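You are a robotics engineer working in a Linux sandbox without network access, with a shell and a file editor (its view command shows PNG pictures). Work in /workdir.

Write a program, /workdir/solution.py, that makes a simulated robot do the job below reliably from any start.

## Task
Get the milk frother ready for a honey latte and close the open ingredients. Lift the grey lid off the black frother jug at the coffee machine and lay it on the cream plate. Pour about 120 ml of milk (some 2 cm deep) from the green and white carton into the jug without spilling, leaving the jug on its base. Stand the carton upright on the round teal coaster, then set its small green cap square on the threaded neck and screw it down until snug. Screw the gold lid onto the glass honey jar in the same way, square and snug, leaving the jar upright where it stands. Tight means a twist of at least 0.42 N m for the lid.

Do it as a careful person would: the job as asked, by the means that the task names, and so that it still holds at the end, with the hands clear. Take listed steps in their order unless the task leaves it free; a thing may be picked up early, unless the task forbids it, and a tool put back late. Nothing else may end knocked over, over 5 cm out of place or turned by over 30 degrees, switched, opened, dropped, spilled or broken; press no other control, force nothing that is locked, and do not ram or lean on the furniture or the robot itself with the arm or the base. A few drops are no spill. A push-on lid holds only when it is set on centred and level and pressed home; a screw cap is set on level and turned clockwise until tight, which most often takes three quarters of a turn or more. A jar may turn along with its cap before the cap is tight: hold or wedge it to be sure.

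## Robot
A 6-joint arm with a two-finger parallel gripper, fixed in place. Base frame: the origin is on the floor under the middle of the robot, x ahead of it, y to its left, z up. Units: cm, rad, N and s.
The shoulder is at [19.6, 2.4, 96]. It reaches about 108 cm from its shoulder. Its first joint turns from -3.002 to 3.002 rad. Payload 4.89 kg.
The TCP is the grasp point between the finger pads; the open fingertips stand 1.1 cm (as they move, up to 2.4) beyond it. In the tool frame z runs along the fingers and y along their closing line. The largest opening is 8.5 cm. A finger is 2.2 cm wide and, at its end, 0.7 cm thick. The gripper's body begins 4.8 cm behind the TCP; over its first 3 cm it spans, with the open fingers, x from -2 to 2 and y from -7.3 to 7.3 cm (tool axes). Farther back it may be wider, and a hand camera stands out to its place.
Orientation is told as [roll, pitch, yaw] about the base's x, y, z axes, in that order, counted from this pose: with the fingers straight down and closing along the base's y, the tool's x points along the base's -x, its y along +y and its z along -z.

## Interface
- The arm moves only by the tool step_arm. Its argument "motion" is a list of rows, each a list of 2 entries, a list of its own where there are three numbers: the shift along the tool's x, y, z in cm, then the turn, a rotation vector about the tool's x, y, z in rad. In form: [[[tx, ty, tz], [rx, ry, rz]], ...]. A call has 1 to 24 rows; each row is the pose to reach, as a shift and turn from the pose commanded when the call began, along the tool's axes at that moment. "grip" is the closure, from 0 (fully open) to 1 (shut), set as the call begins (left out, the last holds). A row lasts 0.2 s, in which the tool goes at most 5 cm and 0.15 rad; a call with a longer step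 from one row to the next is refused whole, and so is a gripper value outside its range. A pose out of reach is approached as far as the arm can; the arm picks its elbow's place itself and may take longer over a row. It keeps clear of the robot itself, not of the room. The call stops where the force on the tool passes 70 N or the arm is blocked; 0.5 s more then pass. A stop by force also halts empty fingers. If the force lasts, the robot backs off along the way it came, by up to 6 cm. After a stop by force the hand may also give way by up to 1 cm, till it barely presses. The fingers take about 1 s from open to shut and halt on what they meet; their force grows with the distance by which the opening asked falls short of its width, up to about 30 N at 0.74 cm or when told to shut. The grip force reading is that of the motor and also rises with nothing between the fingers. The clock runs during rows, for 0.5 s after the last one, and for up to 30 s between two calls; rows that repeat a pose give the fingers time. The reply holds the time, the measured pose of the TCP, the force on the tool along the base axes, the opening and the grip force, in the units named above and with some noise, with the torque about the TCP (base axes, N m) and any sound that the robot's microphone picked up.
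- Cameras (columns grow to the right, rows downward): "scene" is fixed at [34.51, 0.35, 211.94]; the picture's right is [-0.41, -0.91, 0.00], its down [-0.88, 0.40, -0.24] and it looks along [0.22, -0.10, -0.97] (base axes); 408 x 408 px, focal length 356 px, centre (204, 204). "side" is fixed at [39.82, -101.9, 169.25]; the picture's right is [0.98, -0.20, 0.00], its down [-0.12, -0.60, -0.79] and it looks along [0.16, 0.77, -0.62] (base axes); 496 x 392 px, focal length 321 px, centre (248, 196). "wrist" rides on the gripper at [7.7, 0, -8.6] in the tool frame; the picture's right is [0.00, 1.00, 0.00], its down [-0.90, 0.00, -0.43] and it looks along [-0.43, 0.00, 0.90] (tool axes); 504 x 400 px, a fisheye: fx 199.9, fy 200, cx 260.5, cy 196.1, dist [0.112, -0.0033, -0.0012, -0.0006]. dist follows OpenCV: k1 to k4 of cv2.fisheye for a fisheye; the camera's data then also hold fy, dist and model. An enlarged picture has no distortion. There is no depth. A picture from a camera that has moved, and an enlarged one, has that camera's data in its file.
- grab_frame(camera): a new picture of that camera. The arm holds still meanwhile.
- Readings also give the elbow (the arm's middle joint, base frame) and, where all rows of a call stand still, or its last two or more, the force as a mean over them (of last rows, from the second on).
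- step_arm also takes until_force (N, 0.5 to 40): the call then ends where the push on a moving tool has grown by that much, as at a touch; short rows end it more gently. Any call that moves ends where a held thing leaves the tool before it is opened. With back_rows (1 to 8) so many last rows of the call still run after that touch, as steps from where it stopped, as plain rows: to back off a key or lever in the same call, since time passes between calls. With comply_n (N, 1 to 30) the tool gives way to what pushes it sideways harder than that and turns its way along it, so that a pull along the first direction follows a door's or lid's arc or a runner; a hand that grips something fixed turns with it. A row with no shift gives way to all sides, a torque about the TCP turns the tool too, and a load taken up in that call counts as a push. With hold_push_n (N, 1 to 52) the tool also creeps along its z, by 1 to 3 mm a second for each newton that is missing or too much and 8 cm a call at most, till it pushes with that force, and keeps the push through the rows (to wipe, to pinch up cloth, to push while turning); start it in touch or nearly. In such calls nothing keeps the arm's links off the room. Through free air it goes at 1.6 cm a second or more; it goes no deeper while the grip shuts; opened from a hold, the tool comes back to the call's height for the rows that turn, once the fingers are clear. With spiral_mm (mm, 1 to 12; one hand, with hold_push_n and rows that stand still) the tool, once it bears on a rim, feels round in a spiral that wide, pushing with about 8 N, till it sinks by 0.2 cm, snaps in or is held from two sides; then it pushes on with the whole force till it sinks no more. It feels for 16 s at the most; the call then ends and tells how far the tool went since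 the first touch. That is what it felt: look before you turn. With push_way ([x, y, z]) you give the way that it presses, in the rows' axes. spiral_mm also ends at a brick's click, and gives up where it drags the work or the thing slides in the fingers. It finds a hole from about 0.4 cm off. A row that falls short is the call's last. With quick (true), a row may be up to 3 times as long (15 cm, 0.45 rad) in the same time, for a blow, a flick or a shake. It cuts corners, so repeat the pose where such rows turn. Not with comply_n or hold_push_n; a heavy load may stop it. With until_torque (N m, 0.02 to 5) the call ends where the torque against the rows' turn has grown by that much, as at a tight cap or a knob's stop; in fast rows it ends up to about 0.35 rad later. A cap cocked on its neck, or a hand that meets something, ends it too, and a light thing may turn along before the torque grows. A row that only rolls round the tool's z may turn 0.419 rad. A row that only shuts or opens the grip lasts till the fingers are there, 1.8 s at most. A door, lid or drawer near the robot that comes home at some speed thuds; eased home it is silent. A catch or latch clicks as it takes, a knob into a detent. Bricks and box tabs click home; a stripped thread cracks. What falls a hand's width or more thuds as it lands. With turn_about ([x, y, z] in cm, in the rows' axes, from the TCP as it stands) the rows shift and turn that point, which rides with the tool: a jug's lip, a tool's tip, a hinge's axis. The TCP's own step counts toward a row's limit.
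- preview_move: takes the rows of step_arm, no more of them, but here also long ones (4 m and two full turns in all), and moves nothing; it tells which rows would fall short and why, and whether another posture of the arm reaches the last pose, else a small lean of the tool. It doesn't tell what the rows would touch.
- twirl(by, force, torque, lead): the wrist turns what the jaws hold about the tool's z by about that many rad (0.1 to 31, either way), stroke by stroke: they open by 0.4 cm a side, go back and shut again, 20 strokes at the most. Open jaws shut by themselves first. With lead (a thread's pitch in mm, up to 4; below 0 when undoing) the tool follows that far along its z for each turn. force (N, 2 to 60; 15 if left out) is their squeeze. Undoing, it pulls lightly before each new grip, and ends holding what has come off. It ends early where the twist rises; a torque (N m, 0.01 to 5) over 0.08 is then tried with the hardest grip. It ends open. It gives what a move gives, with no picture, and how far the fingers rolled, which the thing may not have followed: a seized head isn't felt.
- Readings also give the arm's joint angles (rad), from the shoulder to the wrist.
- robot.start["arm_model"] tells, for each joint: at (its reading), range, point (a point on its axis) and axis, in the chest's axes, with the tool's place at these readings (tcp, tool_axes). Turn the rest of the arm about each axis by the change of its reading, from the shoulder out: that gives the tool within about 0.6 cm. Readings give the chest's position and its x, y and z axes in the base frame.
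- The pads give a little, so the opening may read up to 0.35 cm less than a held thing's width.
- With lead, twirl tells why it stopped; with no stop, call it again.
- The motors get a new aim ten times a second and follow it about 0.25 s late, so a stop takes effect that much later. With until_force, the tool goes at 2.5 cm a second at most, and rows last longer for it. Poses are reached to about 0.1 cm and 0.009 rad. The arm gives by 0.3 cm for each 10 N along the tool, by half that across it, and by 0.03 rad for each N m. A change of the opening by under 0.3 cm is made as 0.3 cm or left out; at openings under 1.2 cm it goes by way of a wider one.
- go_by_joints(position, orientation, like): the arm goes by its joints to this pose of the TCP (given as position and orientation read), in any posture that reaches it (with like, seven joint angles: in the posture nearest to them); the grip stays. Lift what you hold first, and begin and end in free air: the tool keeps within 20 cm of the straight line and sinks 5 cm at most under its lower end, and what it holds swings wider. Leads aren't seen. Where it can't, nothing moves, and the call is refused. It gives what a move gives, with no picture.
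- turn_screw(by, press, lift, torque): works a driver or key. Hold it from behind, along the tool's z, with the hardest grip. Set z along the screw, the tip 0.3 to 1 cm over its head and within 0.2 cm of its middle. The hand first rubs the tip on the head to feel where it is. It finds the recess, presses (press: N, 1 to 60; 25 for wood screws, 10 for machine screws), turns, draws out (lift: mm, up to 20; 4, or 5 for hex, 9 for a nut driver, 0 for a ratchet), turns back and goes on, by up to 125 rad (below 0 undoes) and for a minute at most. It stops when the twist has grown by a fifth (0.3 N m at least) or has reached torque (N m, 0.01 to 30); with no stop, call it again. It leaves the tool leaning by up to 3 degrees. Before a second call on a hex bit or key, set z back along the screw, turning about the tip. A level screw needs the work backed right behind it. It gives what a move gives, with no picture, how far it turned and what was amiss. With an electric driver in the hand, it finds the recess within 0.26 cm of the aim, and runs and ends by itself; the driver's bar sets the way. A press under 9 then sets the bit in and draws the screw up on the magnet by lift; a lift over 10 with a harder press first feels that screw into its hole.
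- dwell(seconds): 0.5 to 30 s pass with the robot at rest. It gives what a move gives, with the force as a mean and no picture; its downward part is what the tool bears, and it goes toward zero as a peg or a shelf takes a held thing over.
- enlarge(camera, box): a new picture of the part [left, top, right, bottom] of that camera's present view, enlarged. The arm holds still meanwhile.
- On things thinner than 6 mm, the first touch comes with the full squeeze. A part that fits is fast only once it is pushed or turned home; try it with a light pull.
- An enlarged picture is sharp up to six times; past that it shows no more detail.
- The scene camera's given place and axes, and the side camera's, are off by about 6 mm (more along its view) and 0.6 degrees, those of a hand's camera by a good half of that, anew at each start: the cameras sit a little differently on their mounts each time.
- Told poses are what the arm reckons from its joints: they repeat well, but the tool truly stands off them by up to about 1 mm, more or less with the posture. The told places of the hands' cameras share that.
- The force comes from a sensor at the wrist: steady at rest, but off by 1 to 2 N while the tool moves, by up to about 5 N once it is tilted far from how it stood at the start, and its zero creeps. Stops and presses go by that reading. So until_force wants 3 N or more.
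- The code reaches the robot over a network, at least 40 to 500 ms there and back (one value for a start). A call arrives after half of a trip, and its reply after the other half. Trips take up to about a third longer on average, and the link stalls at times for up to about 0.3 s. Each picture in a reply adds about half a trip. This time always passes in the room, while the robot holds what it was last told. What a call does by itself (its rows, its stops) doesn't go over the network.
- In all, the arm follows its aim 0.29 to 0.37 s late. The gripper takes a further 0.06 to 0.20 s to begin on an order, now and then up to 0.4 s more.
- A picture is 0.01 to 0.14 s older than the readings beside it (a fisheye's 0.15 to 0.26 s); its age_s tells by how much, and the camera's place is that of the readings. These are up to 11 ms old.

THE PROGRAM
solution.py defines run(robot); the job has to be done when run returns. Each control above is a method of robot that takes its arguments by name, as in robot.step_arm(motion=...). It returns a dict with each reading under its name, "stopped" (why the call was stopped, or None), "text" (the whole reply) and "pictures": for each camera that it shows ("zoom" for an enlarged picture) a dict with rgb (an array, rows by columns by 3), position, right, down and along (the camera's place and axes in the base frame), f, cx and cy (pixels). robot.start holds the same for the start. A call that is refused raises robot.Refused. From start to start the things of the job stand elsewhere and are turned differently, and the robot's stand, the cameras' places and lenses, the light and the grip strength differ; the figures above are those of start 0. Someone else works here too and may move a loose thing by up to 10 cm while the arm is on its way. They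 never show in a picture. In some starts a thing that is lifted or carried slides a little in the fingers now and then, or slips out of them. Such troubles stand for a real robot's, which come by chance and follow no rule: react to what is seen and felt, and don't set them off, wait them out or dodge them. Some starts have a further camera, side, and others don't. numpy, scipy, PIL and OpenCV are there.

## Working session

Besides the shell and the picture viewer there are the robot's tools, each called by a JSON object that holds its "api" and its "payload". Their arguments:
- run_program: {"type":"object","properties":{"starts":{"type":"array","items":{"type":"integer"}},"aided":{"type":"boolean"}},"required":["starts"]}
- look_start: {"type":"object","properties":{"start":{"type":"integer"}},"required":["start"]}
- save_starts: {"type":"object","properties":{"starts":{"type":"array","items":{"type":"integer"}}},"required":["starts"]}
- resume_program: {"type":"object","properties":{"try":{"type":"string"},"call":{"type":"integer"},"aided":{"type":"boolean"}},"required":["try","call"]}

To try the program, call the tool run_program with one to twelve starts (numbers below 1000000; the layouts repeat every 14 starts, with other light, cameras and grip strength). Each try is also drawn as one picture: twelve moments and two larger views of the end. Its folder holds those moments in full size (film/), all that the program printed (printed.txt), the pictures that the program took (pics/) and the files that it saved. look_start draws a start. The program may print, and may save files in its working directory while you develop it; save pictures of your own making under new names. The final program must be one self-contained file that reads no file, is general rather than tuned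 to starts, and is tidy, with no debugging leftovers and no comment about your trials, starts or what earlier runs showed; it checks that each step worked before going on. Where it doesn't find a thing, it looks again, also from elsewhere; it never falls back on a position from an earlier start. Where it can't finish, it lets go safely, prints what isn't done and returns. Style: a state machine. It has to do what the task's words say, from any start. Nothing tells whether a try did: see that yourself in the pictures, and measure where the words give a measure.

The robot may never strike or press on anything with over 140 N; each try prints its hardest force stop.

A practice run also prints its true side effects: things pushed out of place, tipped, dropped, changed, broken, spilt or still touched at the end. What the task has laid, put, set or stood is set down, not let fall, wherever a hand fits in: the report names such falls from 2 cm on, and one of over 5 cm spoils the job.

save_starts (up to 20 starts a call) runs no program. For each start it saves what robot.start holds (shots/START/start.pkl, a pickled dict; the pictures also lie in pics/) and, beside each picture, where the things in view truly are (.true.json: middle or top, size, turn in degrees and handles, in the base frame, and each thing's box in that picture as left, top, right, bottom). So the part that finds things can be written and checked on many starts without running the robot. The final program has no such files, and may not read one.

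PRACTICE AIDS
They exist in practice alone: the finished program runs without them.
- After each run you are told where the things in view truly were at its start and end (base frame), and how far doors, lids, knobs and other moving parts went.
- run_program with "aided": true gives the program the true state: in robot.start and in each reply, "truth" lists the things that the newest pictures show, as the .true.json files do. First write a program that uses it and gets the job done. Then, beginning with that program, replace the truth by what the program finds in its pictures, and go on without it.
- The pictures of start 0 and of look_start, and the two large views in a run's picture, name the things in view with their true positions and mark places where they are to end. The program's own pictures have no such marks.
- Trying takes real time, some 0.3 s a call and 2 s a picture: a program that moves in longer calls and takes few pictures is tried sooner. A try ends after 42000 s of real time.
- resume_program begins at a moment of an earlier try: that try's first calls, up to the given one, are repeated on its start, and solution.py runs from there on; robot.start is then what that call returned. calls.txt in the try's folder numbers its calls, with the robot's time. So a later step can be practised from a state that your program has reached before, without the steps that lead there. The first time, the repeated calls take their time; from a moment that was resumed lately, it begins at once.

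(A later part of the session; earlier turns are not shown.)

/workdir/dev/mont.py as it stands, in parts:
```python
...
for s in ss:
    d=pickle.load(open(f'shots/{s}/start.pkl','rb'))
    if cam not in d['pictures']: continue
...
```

View /workdir/dev/m.png

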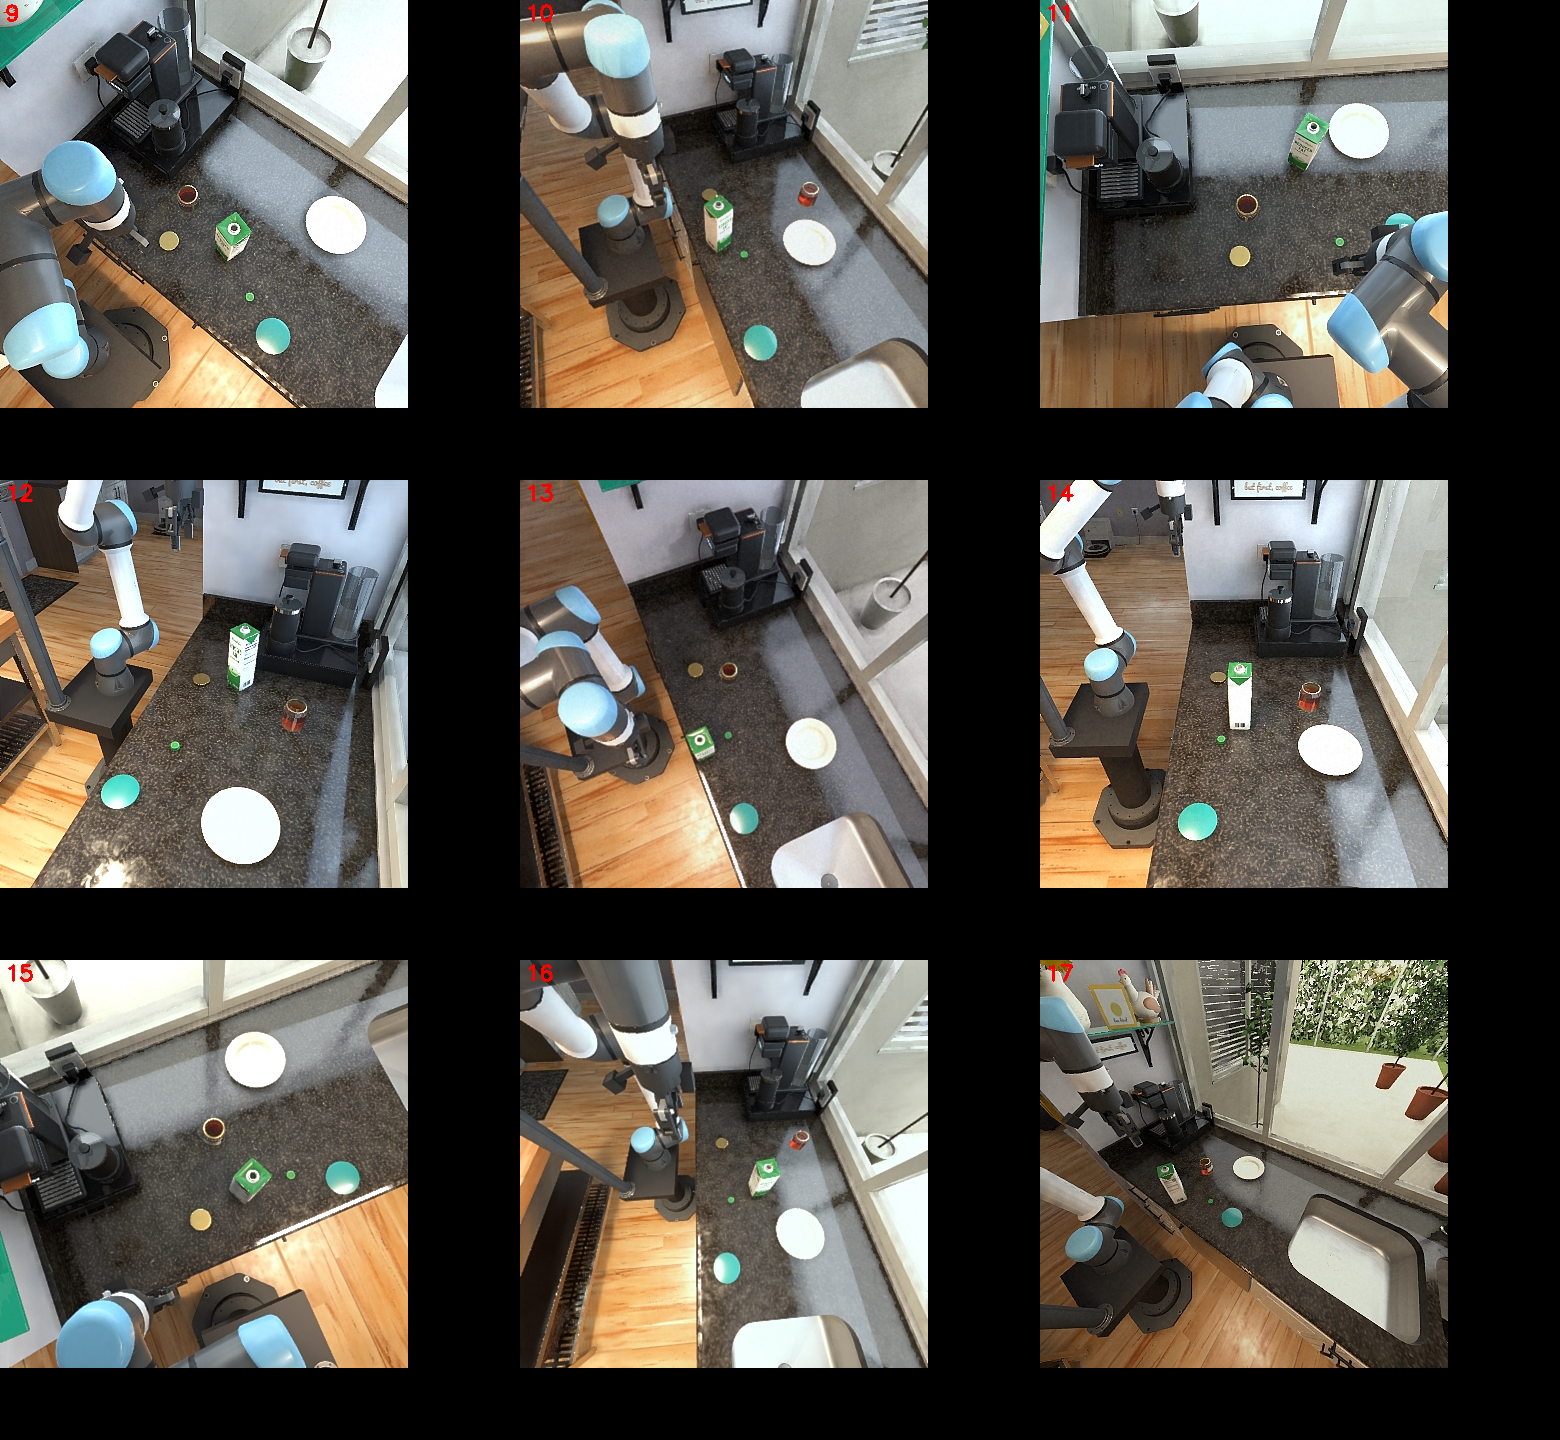

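```bash
cd /workdir; cat > dev/lib0.py <<'E'
import math, time, json
import numpy as np, cv2
from scipy.spatial.transform import Rotation as Rot
R0=np.diag([-1.,1.,-1.])
def rz(a): return Rot.from_rotvec([0,0,a]).as_matrix()
def ry(a): return Rot.from_rotvec([0,a,0]).as_matrix()
def rx(a): return Rot.from_rotvec([a,0,0]).as_matrix()
def down(yaw): return rz(yaw)@R0
class Arm:
    def __init__(s,robot):
        s.r=robot; s.take(robot.start)
    def take(s,d):
        s.d=d
        if 'position' in d:
            s.p=np.array(d['position'],float); s.R=Rot.from_euler('xyz',d['orientation']).as_matrix()@R0
        return d
    def rows(s,poses,**kw):
        m=[[ (s.R.T@(p-s.p)).tolist(), Rot.from_matrix(s.R.T@R).as_rotvec().tolist()] for p,R in poses]
        return s.take(s.r.step_arm(motion=m,**kw))
    def go(s,p,R=None,v=4.5,w=0.14,hold=0,**kw):
        p=np.array(p,float); R=s.R if R is None else R
        while True:
            dv=Rot.from_matrix(s.R.T@R).as_rotvec()
            n=max(1,math.ceil(max(np.linalg.norm(p-s.p)/v,np.linalg.norm(dv)/w)))
            k=min(n,24-hold)
            poses=[(s.p+(p-s.p)*i/n, s.R@Rot.from_rotvec(dv*i/n).as_matrix()) for i in range(1,k+1)]
            if k==n: poses+= [poses[-1]]*hold
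            d=s.rows(poses,**kw)
            if k==n or d['stopped']: return d
    def grip(s,g,n=1,**kw):
        return s.take(s.r.step_arm(motion=[[[0,0,0],[0,0,0]]]*n,grip=g,**kw))
    def show(s,tag=''):
        d=s.d; print(tag,d.get('clock'),d['position'],d['orientation'],'F',d['wrist_force'],'T',d['torque'],'w',d['width'],d['grip_force'],d['stopped'])
def project(c,P):
    P=np.atleast_2d(P)-np.array(c['position']); x=P@c['right'];y=P@c['down'];z=P@c['along']
    if c.get('model')=='fisheye':
        r=np.hypot(x,y)+1e-12; t=np.arctan2(r,z); k=c['dist']; td=t*(1+k[0]*t**2+k[1]*t**4+k[2]*t**6+k[3]*t**8)
        return np.c_[c['cx']+c['f']*td*x/r, c['cy']+c['fy']*td*y/r]
    return np.c_[c['cx']+c['f']*x/z,c['cy']+c['f']*y/z]
def ray(c,uv):
    uv=np.atleast_2d(uv).astype(float); x=(uv[:,0]-c['cx'])/c['f']; y=(uv[:,1]-c['cy'])/c.get('fy',c['f'])
    if c.get('model')=='fisheye':
        td=np.hypot(x,y)+1e-12; t=td.copy(); k=c['dist']
        for _ in range(8): t-= (t*(1+k[0]*t**2+k[1]*t**4+k[2]*t**6+k[3]*t**8)-td)/(1+3*k[0]*t**2+5*k[1]*t**4+7*k[2]*t**6+9*k[3]*t**8)
        x,y,z=np.sin(t)*x/td,np.sin(t)*y/td,np.cos(t)
    else: z=np.ones_like(x)
    D=x[:,None]*np.array(c['right'])+y[:,None]*np.array(c['down'])+z[:,None]*np.array(c['along'])
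    return D/np.linalg.norm(D,axis=1)[:,None]
def onz(c,uv,z):
    D=ray(c,uv); o=np.array(c['position']); return o+D*((z-o[2])/D[:,2])[:,None]
def zoom(robot,cam,c,P,rad):
    P=np.array(P,float)
    pts=project(c,P+rad*np.array([[1,0,0],[-1,0,0],[0,1,0],[0,-1,0],[0,0,1],[0,0,-1.]]))
    u=project(c,P)[0]; h=np.abs(pts-u).max()
    box=[int(u[0]-h),int(u[1]-h),int(u[0]+h),int(u[1]+h)]
    try: return robot.enlarge(camera=cam,box=box)
    except Exception as e: print('zoom',e)
E
cat > dev/e1.py <<'E'
def run(robot):
    a=Arm(robot); S=robot.start['pictures']
    print(robot.start.get('truth'))
    for cam in ('side','scene'):
        d=zoom(robot,cam,S[cam],[72,22,116],18); 
        zoom(robot,cam,S[cam],[56.1,-22.1,104],14)
        zoom(robot,cam,S[cam],[80,-14.9,97],8)
    print(d['text'], {k:(v if k!='rgb' else v.shape) for k,v in d['pictures']['zoom'].items()})
    zoom(robot,'side',S['side'],a.p+[0,0,10],18)
    d=a.go([56,-22,135],down(0)); print(d['text']); print(d.keys(), d['pictures'].keys())
    d=robot.grab_frame(camera='wrist'); print(d['text']); print(d.keys(), d['pictures'].keys())
    d=a.go([56.1,-22.1,122],down(0)); a.show()
    c=robot.grab_frame(camera='wrist')['pictures']['wrist']
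    d=zoom(robot,'wrist',c,[56.1,-22.1,114],6)
    print(d['text'], {k:(v if k!='rgb' else v.shape) for k,v in d['pictures']['zoom'].items()})
    d=a.go([70,0,130],down(0)); a.show()
    d=a.go([70,12,127],down(math.pi/2)); a.show()
    c=robot.grab_frame(camera='wrist')['pictures']['wrist']
    zoom(robot,'wrist',c,[72,19.2,117],7)
    zoom(robot,'side',S['side'],[72,22,136],30)
    d=a.go([70,0,130],down(0)); a.show()
    d=a.go([80,-14.9,125],down(0)); a.show()
    d=a.go([80,-14.9,109],down(0)); a.show()
    c=robot.grab_frame(camera='wrist')['pictures']['wrist']
    zoom(robot,'wrist',c,[80,-14.9,99],6)
    for i in range(5):
        d=robot.dwell(seconds=2); print(d['clock'],d['wrist_force'],d['torque'])
    print(d['text'])
    print(d.get('truth'))
E
cat dev/lib0.py dev/e1.py > solution.py
```

```text
(no output)
```

{"api": "run_program", "payload": {"starts": [0], "aided": true}}

```text
start 0: the program ran to its end; ended at 43 s after 27 calls; force stops 0; side effects: none; picture: runs/002_start0/film.png
truly, at the start (base frame, cm): frother lid middle [72.0, 19.2, 118.0], turned 0.0 degrees; side plate middle [82.9, -35.3, 92.6], turned 76.0 degrees; milk carton middle [56.1, -22.1, 103.1], turned 87.0 degrees; frother jug middle [72.0, 19.2, 110.5], turned 0.0 degrees; coaster middle [44.7, -56.6, 91.9], turned 118.0 degrees; preserve jar middle [80.0, -14.9, 96.4], turned -137.0 degrees
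truly, at the end (base frame, cm): frother lid middle [72.0, 19.2, 118.0], turned 0.0 degrees; side plate middle [82.9, -35.3, 92.6], turned 76.0 degrees; milk carton middle [56.1, -22.1, 103.1], turned 87.0 degrees; frother jug middle [72.0, 19.2, 110.5], turned 0.0 degrees; coaster middle [44.7, -56.6, 91.9], turned 118.0 degrees; preserve jar middle [80.0, -14.9, 96.4], turned -137.0 degrees; milk frother base middle [72.0, 19.2, 102.0], turned -90.0 degrees; lid middle [50.0, -30.0, 92.0], turned 0.0 degrees; milk frother base cord middle [90.3, 20.8, 99.8]; lid middle [48.0, 0.0, 92.2], turned 0.0 degrees; frother plug middle [102.3, 18.5, 103.5], turned -90.0 degrees; pod drawer stand middle [81.5, 26.5, 95.4], turned -90.0 degrees; pod drawer middle [77.7, 26.6, 93.3], slid to 0.01 (shut 0.0, open 24.0)
truly, parts that move: coffee machine lid turns from 0 (shut) to 80 (open) degrees: -0 at the start, -0 to -0 on the way, -0 at the end; brew button slides from 0 (shut) to 2 (open) mm: -0 at the start, -0 to -0 on the way, -0 at the end; frother button slides from 0 (shut) to 2 (open) mm: -0 at the start, -0 to -0 on the way, -0 at the end; cup size dial turns from -50 (shut) to 50 (open) degrees: -0 at the start, -0 to -0 on the way, -0 at the end; pod drawer slides from 0 (shut) to 240 (open) mm: 0.1 at the start, 0.1 to 0.1 on the way, 0.1 at the end
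2, 109.04] [0.0, 0.0, 0.002] F [0.1, -0.2, 0.0] T [0.05, 0.01, 0.02] w 8.52 0.0 None
30.8 [0.0, 0.1, 0.4] [0.01, 0.0, 0.02]
33.6 [-0.1, -0.1, 0.2] [0.04, 0.0, 0.02]
36.5 [0.0, -0.3, 0.7] [0.06, 0.01, 0.02]
39.4 [0.2, 0.0, 0.7] [0.03, 0.05, 0.02]
42.4 [-0.1, 0.2, 0.4] [-0.01, 0.0, 0.03]
clock: 42.4
position: [79.99, -14.93, 108.99]
orientation: [0.0, 0.0, 0.002]
wrist_force: [-0.1, 0.2, 0.4]
mean force: [0.04, -0.05, 0.46]
torque: [-0.01, 0.0, 0.03]
width: 8.52
grip_force: 0.1
joint angles: [-0.377, 0.635, 0.0, 0.86, 1.496, 1.571, -0.379]
elbow: [29.68, -8.58, 130.2]
chest position: [-0.0, -0.0, 95.99]
chest axes: [[1.0, 0.0, 0.0], [0.0, 1.0, 0.0], [0.0, 0.0, 1.0]]
[{'name': 'frother lid', 'centre': [72.0, 19.2, 118.0], 'size': [9.2, 9.2, 3.7], 'yaw': 0.0, 'tilt': 0, 'foot_top_z': [116.2, 119.9]}, {'name': 'side plate', 'centre': [82.9, -35.3, 92.6], 'size': [19.0, 19.0, 2.3], 'yaw': 76.0, 'tilt': 0, 'foot_top_z': [91.5, 93.8]}, {'name': 'milk carton', 'centre': [56.1, -22.1, 103.1], 'size': [6.9, 6.9, 23.3], 'yaw': 87.0, 'tilt': 0, 'foot_top_z': [91.5, 114.8]}, {'name': 'frother jug', 'centre': [72.0, 19.2, 110.5], 'size': [9.0, 9.0, 12.5], 'yaw': 0.0, 'tilt': 0, 'foot_top_z': [104.3, 116.8]}, {'name': 'coaster', 'centre': [44.7, -56.6, 91.9], 'size': [10.0, 10.0, 0.8], 'yaw': 118.0, 'tilt': 0, 'foot_top_z': [91.5, 92.3]}, {'name': 'preserve jar', 'centre': [80.0, -14.9, 96.4], 'size': [7.2, 7.2, 9.8], 'yaw': -137.0, 'tilt': 0, 'foot_top_z': [91.5, 101.3]}, {'name': 'milk frother base', 'centre': [72.0, 19.2, 102.0], 'size': [10.6, 10.6, 5.5], 'yaw': -90.0, 'tilt': 0, 'foot_top_z': [99.3, 104.8]}, {'name': 'lid', 'centre': [50.0, -30.0, 92.0], 'size': [2.7, 2.7, 1.1], 'yaw': 0.0, 'tilt': 0, 'foot_top_z': [91.5, 92.6]}, {'name': 'milk frother base cord', 'centre': [90.3,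 20.8, 99.8], 'corners': [[101.2, 18.7, 98.4], [77.2, 19.2, 100.5], [77.2, 19.2, 100.5], [101.1, 18.5, 98.0]], 'top_z': 100.5}, {'name': 'lid', 'centre': [48.0, 0.0, 92.2], 'size': [6.1, 6.1, 1.5], 'yaw': 0.0, 'tilt': 0, 'foot_top_z': [91.5, 93.0]}, {'name': 'frother plug', 'centre': [102.3, 18.5, 103.5], 'size': [3.6, 4.0, 4.3], 'yaw': -90.0, 'tilt': 90, 'foot_top_z': [101.5, 105.5]}, {'name': 'pod drawer stand', 'centre': [81.5, 26.5, 95.4], 'size': [27.0, 35.0, 7.8], 'yaw': -90.0, 'tilt': 0, 'foot_top_z': [91.5, 99.3]}, {'name': 'pod drawer', 'centre': [77.7, 26.6, 93.3], 'handles': [[61.0, 26.6, 95.5]], 'moves': 'slides', 'axis': [-1.0, 0.0, 0.0], 'now': 0.01, 'shut_open': [0.0, 24.0]}]
```

```bash
cd /workdir; ls runs/002_start0 runs/002_start0/pics | head -90 | tr '\n' ' '; cut -c1-400 runs/002_start0/printed.txt | sed -n 2,70p; cut -c1-150 runs/002_start0/calls.txt
```

```text
runs/002_start0: calls.txt film film.png pics printed.txt solution.py  runs/002_start0/pics: 000_scene.json 000_scene.png 000_side.json 000_side.png 000_wrist.json 000_wrist.png 001_zoom.json 001_zoom.png 002_zoom.json 002_zoom.png 003_zoom.json 003_zoom.png 004_zoom.json 004_zoom.png 005_zoom.json 005_zoom.png 006_zoom.json 006_zoom.png 009_wrist.json 009_wrist.png 011_wrist.json 011_wrist.png 012_zoom.json 012_zoom.png 016_wrist.json 016_wrist.png 017_zoom.json 017_zoom.png 022_wrist.json 022_wrist.png 023_zoom.json 023_zoom.png 3.26 times; it has an f, cx and cy of its own {'position': array([ 34.51,   0.35, 211.94]), 'right': array([-0.4109, -0.9117,  0.    ]), 'down': array([-0.884 ,  0.3984, -0.2446]), 'along': array([ 0.223 , -0.1005, -0.9696]), 'f': 1163.5, 'cx': 616.9, 'cy': 218.7, 'age_s': 0.018, 'rgb': (408, 408, 3)}
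zoom -4 is not a number from 0 to 496
clock: 7.3
position: [55.95, -22.03, 134.99]
orientation: [-0.001, 0.0, 0.0]
wrist_force: [-0.3, -0.2, -0.3]
torque: [0.01, -0.05, 0.01]
width: 8.52
grip_force: 0.0
joint angles: [-0.663, 0.25, 0.0, 0.724, 0.974, 1.573, -0.663]
elbow: [14.71, -5.91, 137.2]
joints allow a turn about the tool's z of: [3.665, -2.269]
chest position: [-0.0, -0.0, 95.99]
chest axes: [[1.0, 0.0, 0.0], [0.0, 1.0, 0.0], [0.0, 0.0, 1.0]]
dict_keys(['stopped', 'text', 'clock', 'position', 'orientation', 'wrist_force', 'torque', 'width', 'grip_force', 'joint angles', 'elbow', "joints allow a turn about the tool's z of", 'chest position', 'chest axes', 'truth', 'pictures']) dict_keys([])
taken
dict_keys(['stopped', 'text', 'taken', 'truth', 'pictures']) dict_keys(['wrist'])
 10.5 [56.21, -22.07, 122.08] [-0.002, 0.0, 0.0] F [0.3, -0.2, -0.1] T [0.02, 0.03, 0.01] w 8.52 0.0 None
3.54 times; it has an f, cx and cy of its own {'position': array([ 48.47, -22.09, 130.62]), 'right': array([ 9.e-04,  1.e+00, -1.e-04]), 'down': array([ 9.037e-01, -7.000e-04,  4.283e-01]), 'along': array([ 4.283e-01, -4.000e-04, -9.037e-01]), 'f': 708.5, 'cx': 253.9, 'cy': 262.1, 'age_s': 0.232, 'rgb': (504, 504, 3)}
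 14.1 [69.92, 0.09, 130.02] [0.0, -0.002, 0.0] F [0.2, 0.0, -0.3] T [0.01, 0.01, 0.01] w 8.52 0.0 None
 17.6 [70.02, 11.95, 127.0] [0.004, -0.003, 1.57] F [0.2, -0.4, 0.1] T [0.05, 0.0, 0.01] w 8.52 0.1 None
zoom -41 is not a number from 0 to 392
 22.7 [69.97, 0.02, 130.09] [0.002, -0.007, 0.0] F [0.1, 0.7, -0.3] T [-0.1, 0.0, 0.02] w 8.52 0.1 None
 24.5 [77.4, -11.24, 126.15] [0.0, -0.002, 0.002] F [0.2, 0.5, 0.4] T [-0.05, 0.02, 0.02] w 8.52 0.0 None
 26.6 [80.0, -14.92, 109.04] [0.0, 0.0, 0.002] F [0.1, -0.2, 0.0] T [0.05, 0.01, 0.02] w 8.52 0.0 None
30.8 [0.0, 0.1, 0.4] [0.01, 0.0, 0.02]
33.6 [-0.1, -0.1, 0.2] [0.04, 0.0, 0.02]
36.5 [0.0, -0.3, 0.7] [0.06, 0.01, 0.02]
39.4 [0.2, 0.0, 0.7] [0.03, 0.05, 0.02]
42.4 [-0.1, 0.2, 0.4] [-0.01, 0.0, 0.03]
clock: 42.4
position: [79.99, -14.93, 108.99]
orientation: [0.0, 0.0, 0.002]
wrist_force: [-0.1, 0.2, 0.4]
mean force: [0.04, -0.05, 0.46]
torque: [-0.01, 0.0, 0.03]
width: 8.52
grip_force: 0.1
joint angles: [-0.377, 0.635, 0.0, 0.86, 1.496, 1.571, -0.379]
elbow: [29.68, -8.58, 130.2]
chest position: [-0.0, -0.0, 95.99]
chest axes: [[1.0, 0.0, 0.0], [0.0, 1.0, 0.0], [0.0, 0.0, 1.0]]
[{'name': 'frother lid', 'centre': [72.0, 19.2, 118.0], 'size': [9.2, 9.2, 3.7], 'yaw': 0.0, 'tilt': 0, 'foot_top_z': [116.2, 119.9]}, {'name': 'side plate', 'centre': [82.9, -35.3, 92.6], 'size': [19.0, 19.0, 2.3], 'yaw': 76.0, 'tilt': 0, 'foot_top_z': [91.5, 93.8]}, {'name': 'milk carton', 'centre': [56.1, -22.1, 103.1], 'size': [6.9, 6.9, 23.3], 'yaw': 87.0, 'tilt': 0, 'foot_top_z': [91.5, 114.
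1 0.2 s enlarge
2 0.8 s enlarge
3 1.4 s enlarge
4 1.9 s enlarge
5 2.6 s enlarge
6 3.1 s enlarge
7 7.3 s step_arm
8 7.7 s grab_frame
9 10.5 s step_arm
10 10.9 s grab_frame
11 11.4 s enlarge
12 14.1 s step_arm
13 17.6 s step_arm
14 18.0 s grab_frame
15 18.6 s enlarge
16 22.7 s step_arm
17 24.5 s step_arm
18 26.6 s step_arm
19 27.0 s grab_frame
20 27.6 s enlarge
21 30.8 s dwell
22 33.6 s dwell
23 36.5 s dwell
24 39.4 s dwell
25 42.4 s dwell
```

```bash
cd /workdir; cat > dev/tile.py <<'E'
import cv2,numpy as np,sys
# usage: tile.py cols size files...
cols=int(sys.argv[1]); S=int(sys.argv[2]); ims=[]
for f in sys.argv[3:]:
    im=cv2.imread(f)
    if im is None: continue
    k=S/max(im.shape[:2]); im=cv2.resize(im,None,fx=k,fy=k,interpolation=cv2.INTER_AREA if k<1 else cv2.INTER_CUBIC)
    c=np.zeros((S,S,3),np.uint8); c[:im.shape[0],:im.shape[1]]=im[:S,:S]
    p=f.split('/'); cv2.putText(c,(p[-3][:14]+' ' if len(p)>2 else '')+p[-1][:-4],(3,14),0,0.45,(0,0,255),1); ims.append(c)
while len(ims)%cols: ims.append(np.zeros_like(ims[0]))
cv2.imwrite('/workdir/dev/m.png',np.vstack([np.hstack(ims[i:i+cols]) for i in range(0,len(ims),cols)]))
E
P=runs/002_start0/pics; python3 dev/tile.py 3 500 $P/001_zoom.png $P/002_zoom.png $P/003_zoom.png $P/011_wrist.png $P/012_zoom.png $P/016_wrist.png $P/017_zoom.png $P/022_wrist.png $P/023_zoom.png
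```

```text
(no output)
```

View /workdir/dev/m.png

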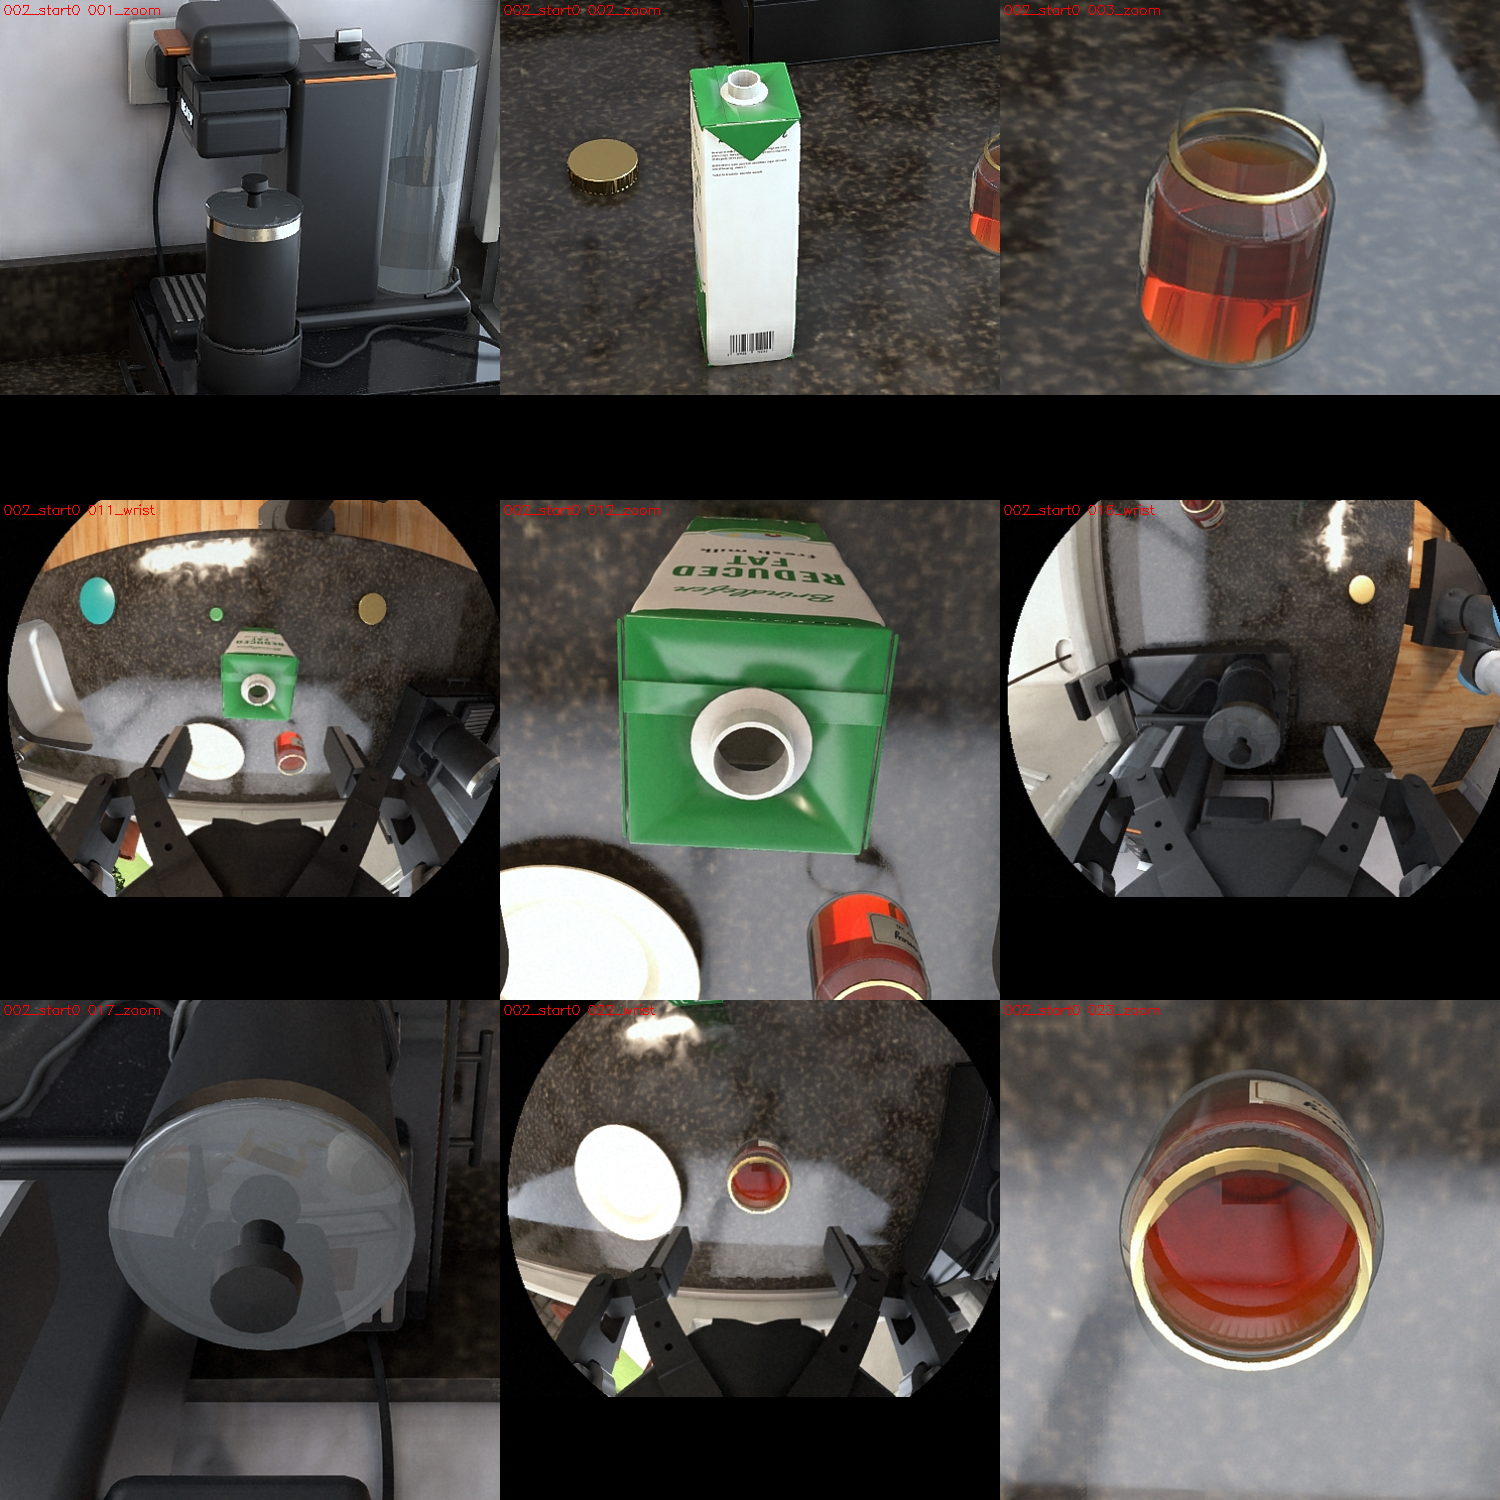

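View /workdir/runs/002_start0/film.png

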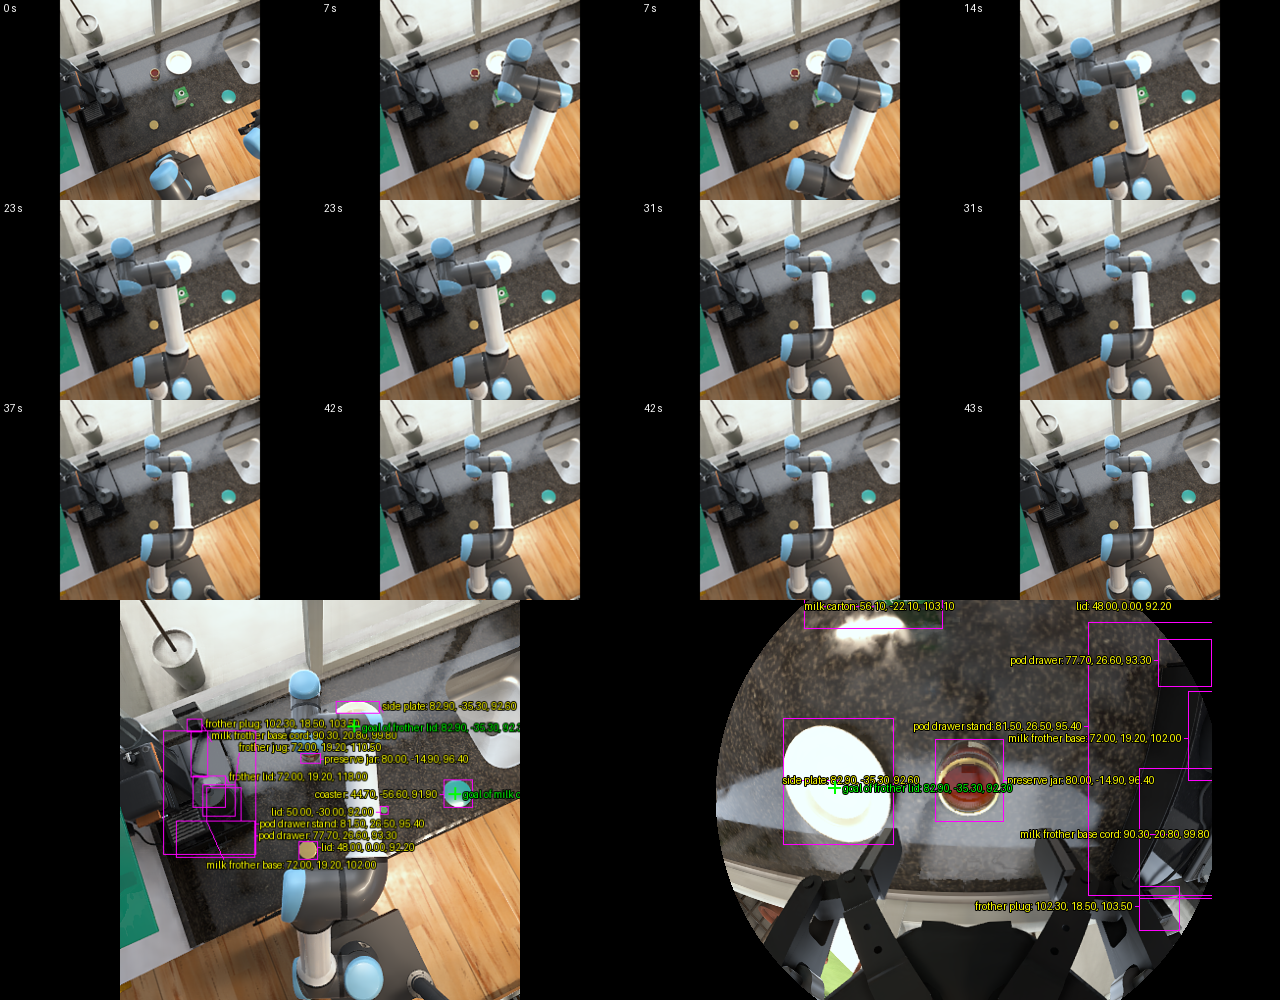

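```bash
cd /workdir; ls runs/002_start0/film; cat runs/002_start0/pics/017_zoom.json; echo; cat runs/002_start0/pics/016_wrist.json; echo; python3 -c "
import json,glob
T={}
for f in glob.glob('shots/*/pics/*.true.json'):
    for t in json.load(open(f))['things']: T[t['name']]=(f,t)
for n in T: print(T[n])
"
```

```text
00_0s.png
01_7s.png
02_7s.png
03_14s.png
04_23s.png
05_23s.png
06_31s.png
07_31s.png
08_37s.png
09_42s.png
10_42s.png
11_43s.png
{"position": [70.02, 4.17, 135.59], "right": [-1.0, 0.0016, 0.004], "down": [0.0031, 0.9007, 0.4344], "along": [-0.0029, 0.4344, -0.9007], "f": 777.8, "cx": 329.4, "cy": 52.7, "age_s": 0.229}
{"position": [70.02, 4.19, 135.6], "right": [-1.0, 0.0009, 0.0037], "down": [0.0024, 0.9008, 0.4343], "along": [-0.0029, 0.4343, -0.9008], "f": 199.9, "cx": 260.5, "cy": 196.1, "fy": 200.0, "dist": [0.112, -0.0033, -0.0012, -0.0006], "model": "fisheye", "age_s": 0.23}
('shots/1/pics/000_scene.true.json', {'name': 'frother lid', 'centre': [72.0, 19.2, 118.0], 'size': [9.2, 9.2, 3.7], 'yaw': 0.0, 'tilt': 0, 'foot_top_z': [116.2, 119.9], 'box': [193, 89, 222, 114]})
('shots/1/pics/000_scene.true.json', {'name': 'side plate', 'centre': [88.0, -35.2, 92.6], 'size': [19.0, 19.0, 2.3], 'yaw': 109.0, 'tilt': 0, 'foot_top_z': [91.5, 93.8], 'box': [300, 214, 356, 268]})
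('shots/1/pics/000_scene.true.json', {'name': 'milk carton', 'centre': [51.4, -15.5, 103.1], 'size': [6.9, 6.9, 23.3], 'yaw': 113.0, 'tilt': 0, 'foot_top_z': [91.5, 114.8], 'box': [190, 212, 222, 258]})
('shots/1/pics/000_scene.true.json', {'name': 'frother jug', 'centre': [72.0, 19.2, 110.5], 'size': [9.0, 9.0, 12.5], 'yaw': 0.0, 'tilt': 0, 'foot_top_z': [104.3, 116.8], 'box': [193, 106, 221, 135]})
('shots/1/pics/000_scene.true.json', {'name': 'coaster', 'centre': [43.3, -44.0, 91.9], 'size': [10.0, 10.0, 0.8], 'yaw': 111.0, 'tilt': 0, 'foot_top_z': [91.5, 92.3], 'box': [214, 317, 245, 351]})
('shots/1/pics/000_scene.true.json', {'name': 'preserve jar', 'centre': [70.2, -13.4, 96.4], 'size': [7.2, 7.2, 9.8], 'yaw': -123.0, 'tilt': 0, 'foot_top_z': [91.5, 101.3], 'box': [239, 198, 262, 224]})
('shots/6/pics/000_scene.true.json', {'name': 'flower pitcher', 'centre': [52.9, 35.2, 164.8], 'size': [20.2, 14.8, 16.6], 'yaw': -25.0, 'tilt': 0, 'foot_top_z': [156.5, 173.1], 'box': [0, 0, 56, 49]})
('shots/15/pics/000_scene.true.json', {'name': 'coffee machine lid', 'centre': [73.1, 32.8, 128.4], 'handles': [[66.5, 32.8, 128.3]], 'moves': 'turns', 'axis': [0.0, 1.0, 0.0], 'pivot': [78.5, 32.9, 127.8], 'now': -0.0, 'shut_open': [0.0, 80.0], 'box': [0, 166, 40, 235]})
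('shots/18/pics/000_scene.true.json', {'name': 'coffee machine plug', 'centre': [68.5, 36.7, 123.5], 'size': [3.6, 4.0, 4.3], 'yaw': 0.0, 'tilt': 90, 'foot_top_z': [121.5, 125.5], 'box': [0, 108, 13, 129]})
```

```bash
cd /workdir; cat > dev/geo.py <<'E'
exec(open('dev/lib0.py').read())
import pickle
def load(s): return pickle.load(open(f'shots/{s}/start.pkl','rb'))
def ortho(c,z,x0,x1,y0,y1,k=6):
    xs=np.arange(x1,x0,-1/k); ys=np.arange(y1,y0,-1/k)
    Y,X=np.meshgrid(ys,xs); P=np.c_[X.ravel(),Y.ravel(),np.full(X.size,z)]
    uv=project(c,P).reshape(X.shape+(2,)).astype(np.float32)-0.5
    im=cv2.remap(c['rgb'][:,:,::-1].copy(),uv[...,0],uv[...,1],cv2.INTER_LINEAR)
    for x in range(x0,x1,10):
        v=int((x1-x)*k); cv2.line(im,(0,v),(im.shape[1],v),(0,0,255),1); cv2.putText(im,str(x),(0,v-2),0,0.4,(0,255,255),1)
    for y in range(y0,y1,10):
        u=int((y1-y)*k); cv2.line(im,(u,0),(u,im.shape[0]),(0,0,255),1); cv2.putText(im,str(y),(u+2,12),0,0.4,(0,255,255),1)
    return im
if __name__=='__main__':
    a=ortho(load(0)['pictures']['scene'],91.5,20,120,-90,50,5)
    b=ortho(load(15)['pictures']['scene'],156.3,20,120,-10,50,5)
    c=ortho(load(7)['pictures']['scene'],156.3,20,120,-10,50,5)
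    cv2.imwrite('dev/m.png',np.hstack([a,b,c]))
E
python3 dev/geo.py
```

```text
(no output)
```

View /workdir/dev/m.png

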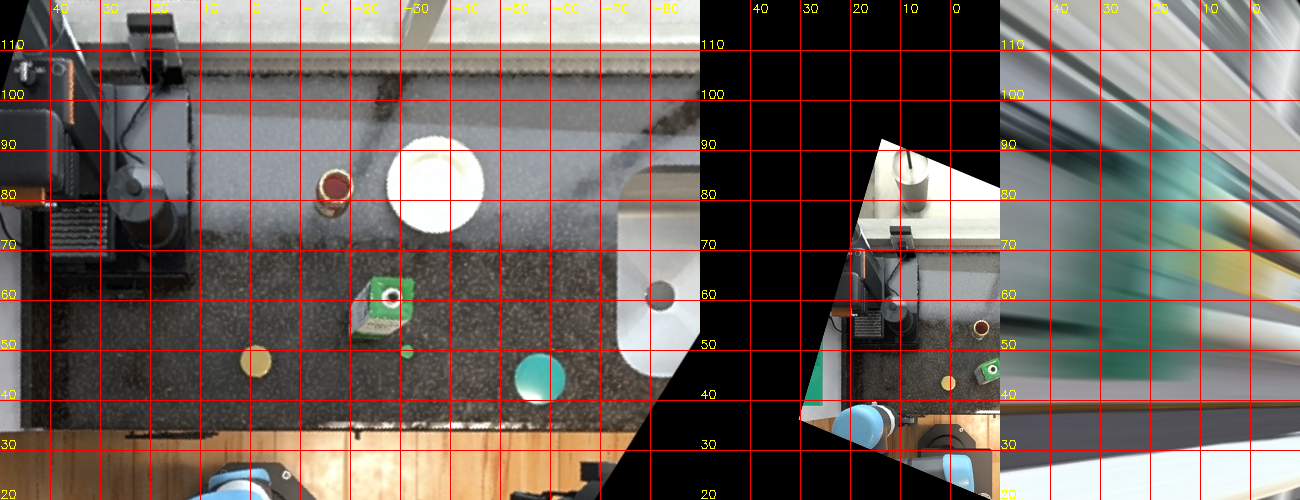

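```bash
cd /workdir; cat > dev/e2.py <<'E'
def ext(w): return 1.1+math.sqrt(5.7**2-(w/2-0.55)**2)-4.34
def tr(d,names=('lid','preserve jar','milk carton')):
    for t in d.get('truth',[]):
        if t['name'] in names: print('     ',{k:v for k,v in t.items() if k not in('size','box')})
def look(a,robot,P,r):
    d=robot.grab_frame(camera='wrist'); c=d['pictures']['wrist']
    zoom(robot,'wrist',c,P,r); tr(d)
def setj6(a,t):
    dq=t-a.d['joint angles'][6]; n=math.ceil(abs(dq)/0.4)
    a.take(a.r.step_arm(motion=[[[0,0,0],[0,0,dq*(i+1)/n]] for i in range(n)]))
def run(robot):
    a=Arm(robot); S=robot.start['pictures']
    # gold lid
    a.go([48,0,125],down(0)); a.go([48,0,101],down(0),hold=1); a.show()
    look(a,robot,[48,0,93],4)
    a.grip(0.1); a.show()
    a.go([48,0,91.5+0.3+ext(6.1)],down(0),v=2,hold=1); a.show()
    a.grip(1,6); a.show('gripped')
    look(a,robot,[48,0,93],4)
    a.go([48,0,112]); look(a,robot,a.p-[0,0,0.7],4)
    a.go([80,-14.9,112]); setj6(a,-2.9); a.go([80,-14.9,104.5],hold=1); a.show()
    look(a,robot,a.p-[0,0,0.7],5); zoom(robot,'side',S['side'],[80,-14.9,101],8)
    d=a.go([80,-14.9,100],v=0.3,until_force=5); a.show('touch'); print(d['text'])
    zoom(robot,'side',S['side'],[80,-14.9,101],8); look(a,robot,a.p-[0,0,0.7],5)
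    for i in range(14):
        d=a.take(robot.step_arm(motion=[[[0,0,0],[0,0,0.1*(k+1)]] for k in range(4)],hold_push_n=25,until_torque=0.6)); a.show('turn'); print(d['joint angles'][6]); tr(d,('lid','preserve jar'))
        if d['stopped']: print(d['text']); break
    zoom(robot,'side',S['side'],[80,-14.9,101],8); look(a,robot,a.p-[0,0,0.7],5)
    a.grip(0,5); a.go(a.p+[0,0,8]); look(a,robot,[80,-14.9,101],5)
E
cat dev/lib0.py dev/e2.py > solution.py
```

```text
(no output)
```

{"api": "run_program", "payload": {"starts": [0], "aided": true}}

```text
start 0: the program ran to its end; ended at 65 s after 43 calls; force stops 0; side effects: none; picture: runs/003_start0/film.png
truly, at the start (base frame, cm): frother lid middle [72.0, 19.2, 118.0], turned 0.0 degrees; side plate middle [82.9, -35.3, 92.6], turned 76.0 degrees; milk carton middle [56.1, -22.1, 103.1], turned 87.0 degrees; frother jug middle [72.0, 19.2, 110.5], turned 0.0 degrees; coaster middle [44.7, -56.6, 91.9], turned 118.0 degrees; preserve jar middle [80.0, -14.9, 96.4], turned -137.0 degrees
truly, at the end (base frame, cm): frother lid middle [72.0, 19.2, 118.0], turned 0.0 degrees; side plate middle [82.9, -35.3, 92.6], turned 76.0 degrees; milk carton middle [56.1, -22.1, 103.1], turned 87.0 degrees; frother jug middle [72.0, 19.2, 110.5], turned 0.0 degrees; coaster middle [44.7, -56.6, 91.9], turned 118.0 degrees; preserve jar middle [80.1, -14.9, 96.4], turned 160.0 degrees; lid middle [80.1, -14.9, 100.9], turned -173.0 degrees; milk frother base middle [72.0, 19.2, 102.0], turned -90.0 degrees; lid middle [50.0, -30.0, 92.0], turned 0.0 degrees; milk frother base cord middle [90.3, 20.8, 99.8]; frother plug middle [102.3, 18.5, 103.5], turned -90.0 degrees; pod drawer stand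 middle [81.5, 26.5, 95.4], turned -90.0 degrees; pod drawer middle [77.7, 26.6, 93.3], slid to 0.01 (shut 0.0, open 24.0)
truly, parts that move: coffee machine lid turns from 0 (shut) to 80 (open) degrees: -0 at the start, -0 to -0 on the way, -0 at the end; wash program dial turns from -90 (shut) to 45 (open) degrees: -90 at the start, -90 to -90 on the way, -90 at the end; coffee corner top drawer slides from 0 (shut) to 420 (open) mm: 0 at the start, 0 to 0 on the way, 0 at the end; pod drawer slides from 0 (shut) to 240 (open) mm: 0.1 at the start, 0.1 to 0.1 on the way, 0.1 at the end; frother button slides from 0 (shut) to 2 (open) mm: -0 at the start, -0 to -0 on the way, -0 at the end
 'tilt': 0, 'foot_top_z': [91.5, 101.3]}
      {'name': 'lid', 'centre': [80.0, -14.9, 100.9], 'yaw': -107.0, 'tilt': 0, 'foot_top_z': [100.2, 101.7]}
      {'name': 'lid', 'centre': [50.0, -30.0, 92.0], 'yaw': 0.0, 'tilt': 0, 'foot_top_z': [91.5, 92.6]}
turn 53.5 [80.07, -14.93, 102.05] [0.013, 0.0, -2.264] F [0.4, -0.8, 21.9] T [0.06, 0.09, 0.31] w 6.05 29.8 None
1.887
      {'name': 'preserve jar', 'centre': [80.1, -14.9, 96.4], 'yaw': -157.0, 'tilt': 0, 'foot_top_z': [91.5, 101.3]}
      {'name': 'lid', 'centre': [80.1, -14.9, 100.9], 'yaw': -129.0, 'tilt': 0, 'foot_top_z': [100.2, 101.7]}
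      {'name': 'lid', 'centre': [50.0, -30.0, 92.0], 'yaw': 0.0, 'tilt': 0, 'foot_top_z': [91.5, 92.6]}
turn 55.4 [80.07, -14.96, 101.87] [0.01, 0.007, -2.665] F [0.1, -0.9, 21.9] T [0.06, 0.06, 0.31] w 6.05 30.1 None
2.288
      {'name': 'preserve jar', 'centre': [80.1, -15.0, 96.4], 'yaw': -178.0, 'tilt': 0, 'foot_top_z': [91.5, 101.3]}
      {'name': 'lid', 'centre': [80.1, -15.0, 100.9], 'yaw': -151.0, 'tilt': 0, 'foot_top_z': [100.2, 101.7]}
      {'name': 'lid', 'centre': [50.0, -30.0, 92.0], 'yaw': 0.0, 'tilt': 0, 'foot_top_z': [91.5, 92.6]}
turn 57.2 [80.06, -14.94, 101.65] [0.005, 0.009, -3.063] F [-0.2, -0.1, 23.3] T [-0.05, -0.05, 0.34] w 6.05 29.2 None
2.686
      {'name': 'preserve jar', 'centre': [80.1, -14.9, 96.4], 'yaw': 160.0, 'tilt': 0, 'foot_top_z': [91.5, 101.3]}
      {'name': 'lid', 'centre': [80.1, -14.9, 100.9], 'yaw': -173.0, 'tilt': 0, 'foot_top_z': [100.2, 101.7]}
      {'name': 'lid', 'centre': [50.0, -30.0, 92.0], 'yaw': 0.0, 'tilt': 0, 'foot_top_z': [91.5, 92.6]}
      {'name': 'milk carton', 'centre': [56.1, -22.1, 103.1], 'yaw': 87.0, 'tilt': 0, 'foot_top_z': [91.5, 114.8]}
      {'name': 'preserve jar', 'centre': [80.1, -14.9, 96.4], 'yaw': 160.0, 'tilt': 0, 'foot_top_z': [91.5, 101.3]}
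      {'name': 'lid', 'centre': [80.1, -14.9, 100.9], 'yaw': -173.0, 'tilt': 0, 'foot_top_z': [100.2, 101.7]}
      {'name': 'lid', 'centre': [50.0, -30.0, 92.0], 'yaw': 0.0, 'tilt': 0, 'foot_top_z': [91.5, 92.6]}
      {'name': 'milk carton', 'centre': [56.1, -22.1, 103.1], 'yaw': 87.0, 'tilt': 0, 'foot_top_z': [91.5, 114.8]}
      {'name': 'preserve jar', 'centre': [80.1, -14.9, 96.4], 'yaw': 160.0, 'tilt': 0, 'foot_top_z': [91.5, 101.3]}
      {'name': 'lid', 'centre': [80.1, -14.9, 100.9], 'yaw': -173.0, 'tilt': 0, 'foot_top_z': [100.2, 101.7]}
      {'name': 'lid', 'centre': [50.0, -30.0, 92.0], 'yaw': 0.0, 'tilt': 0, 'foot_top_z': [91.5, 92.6]}
```

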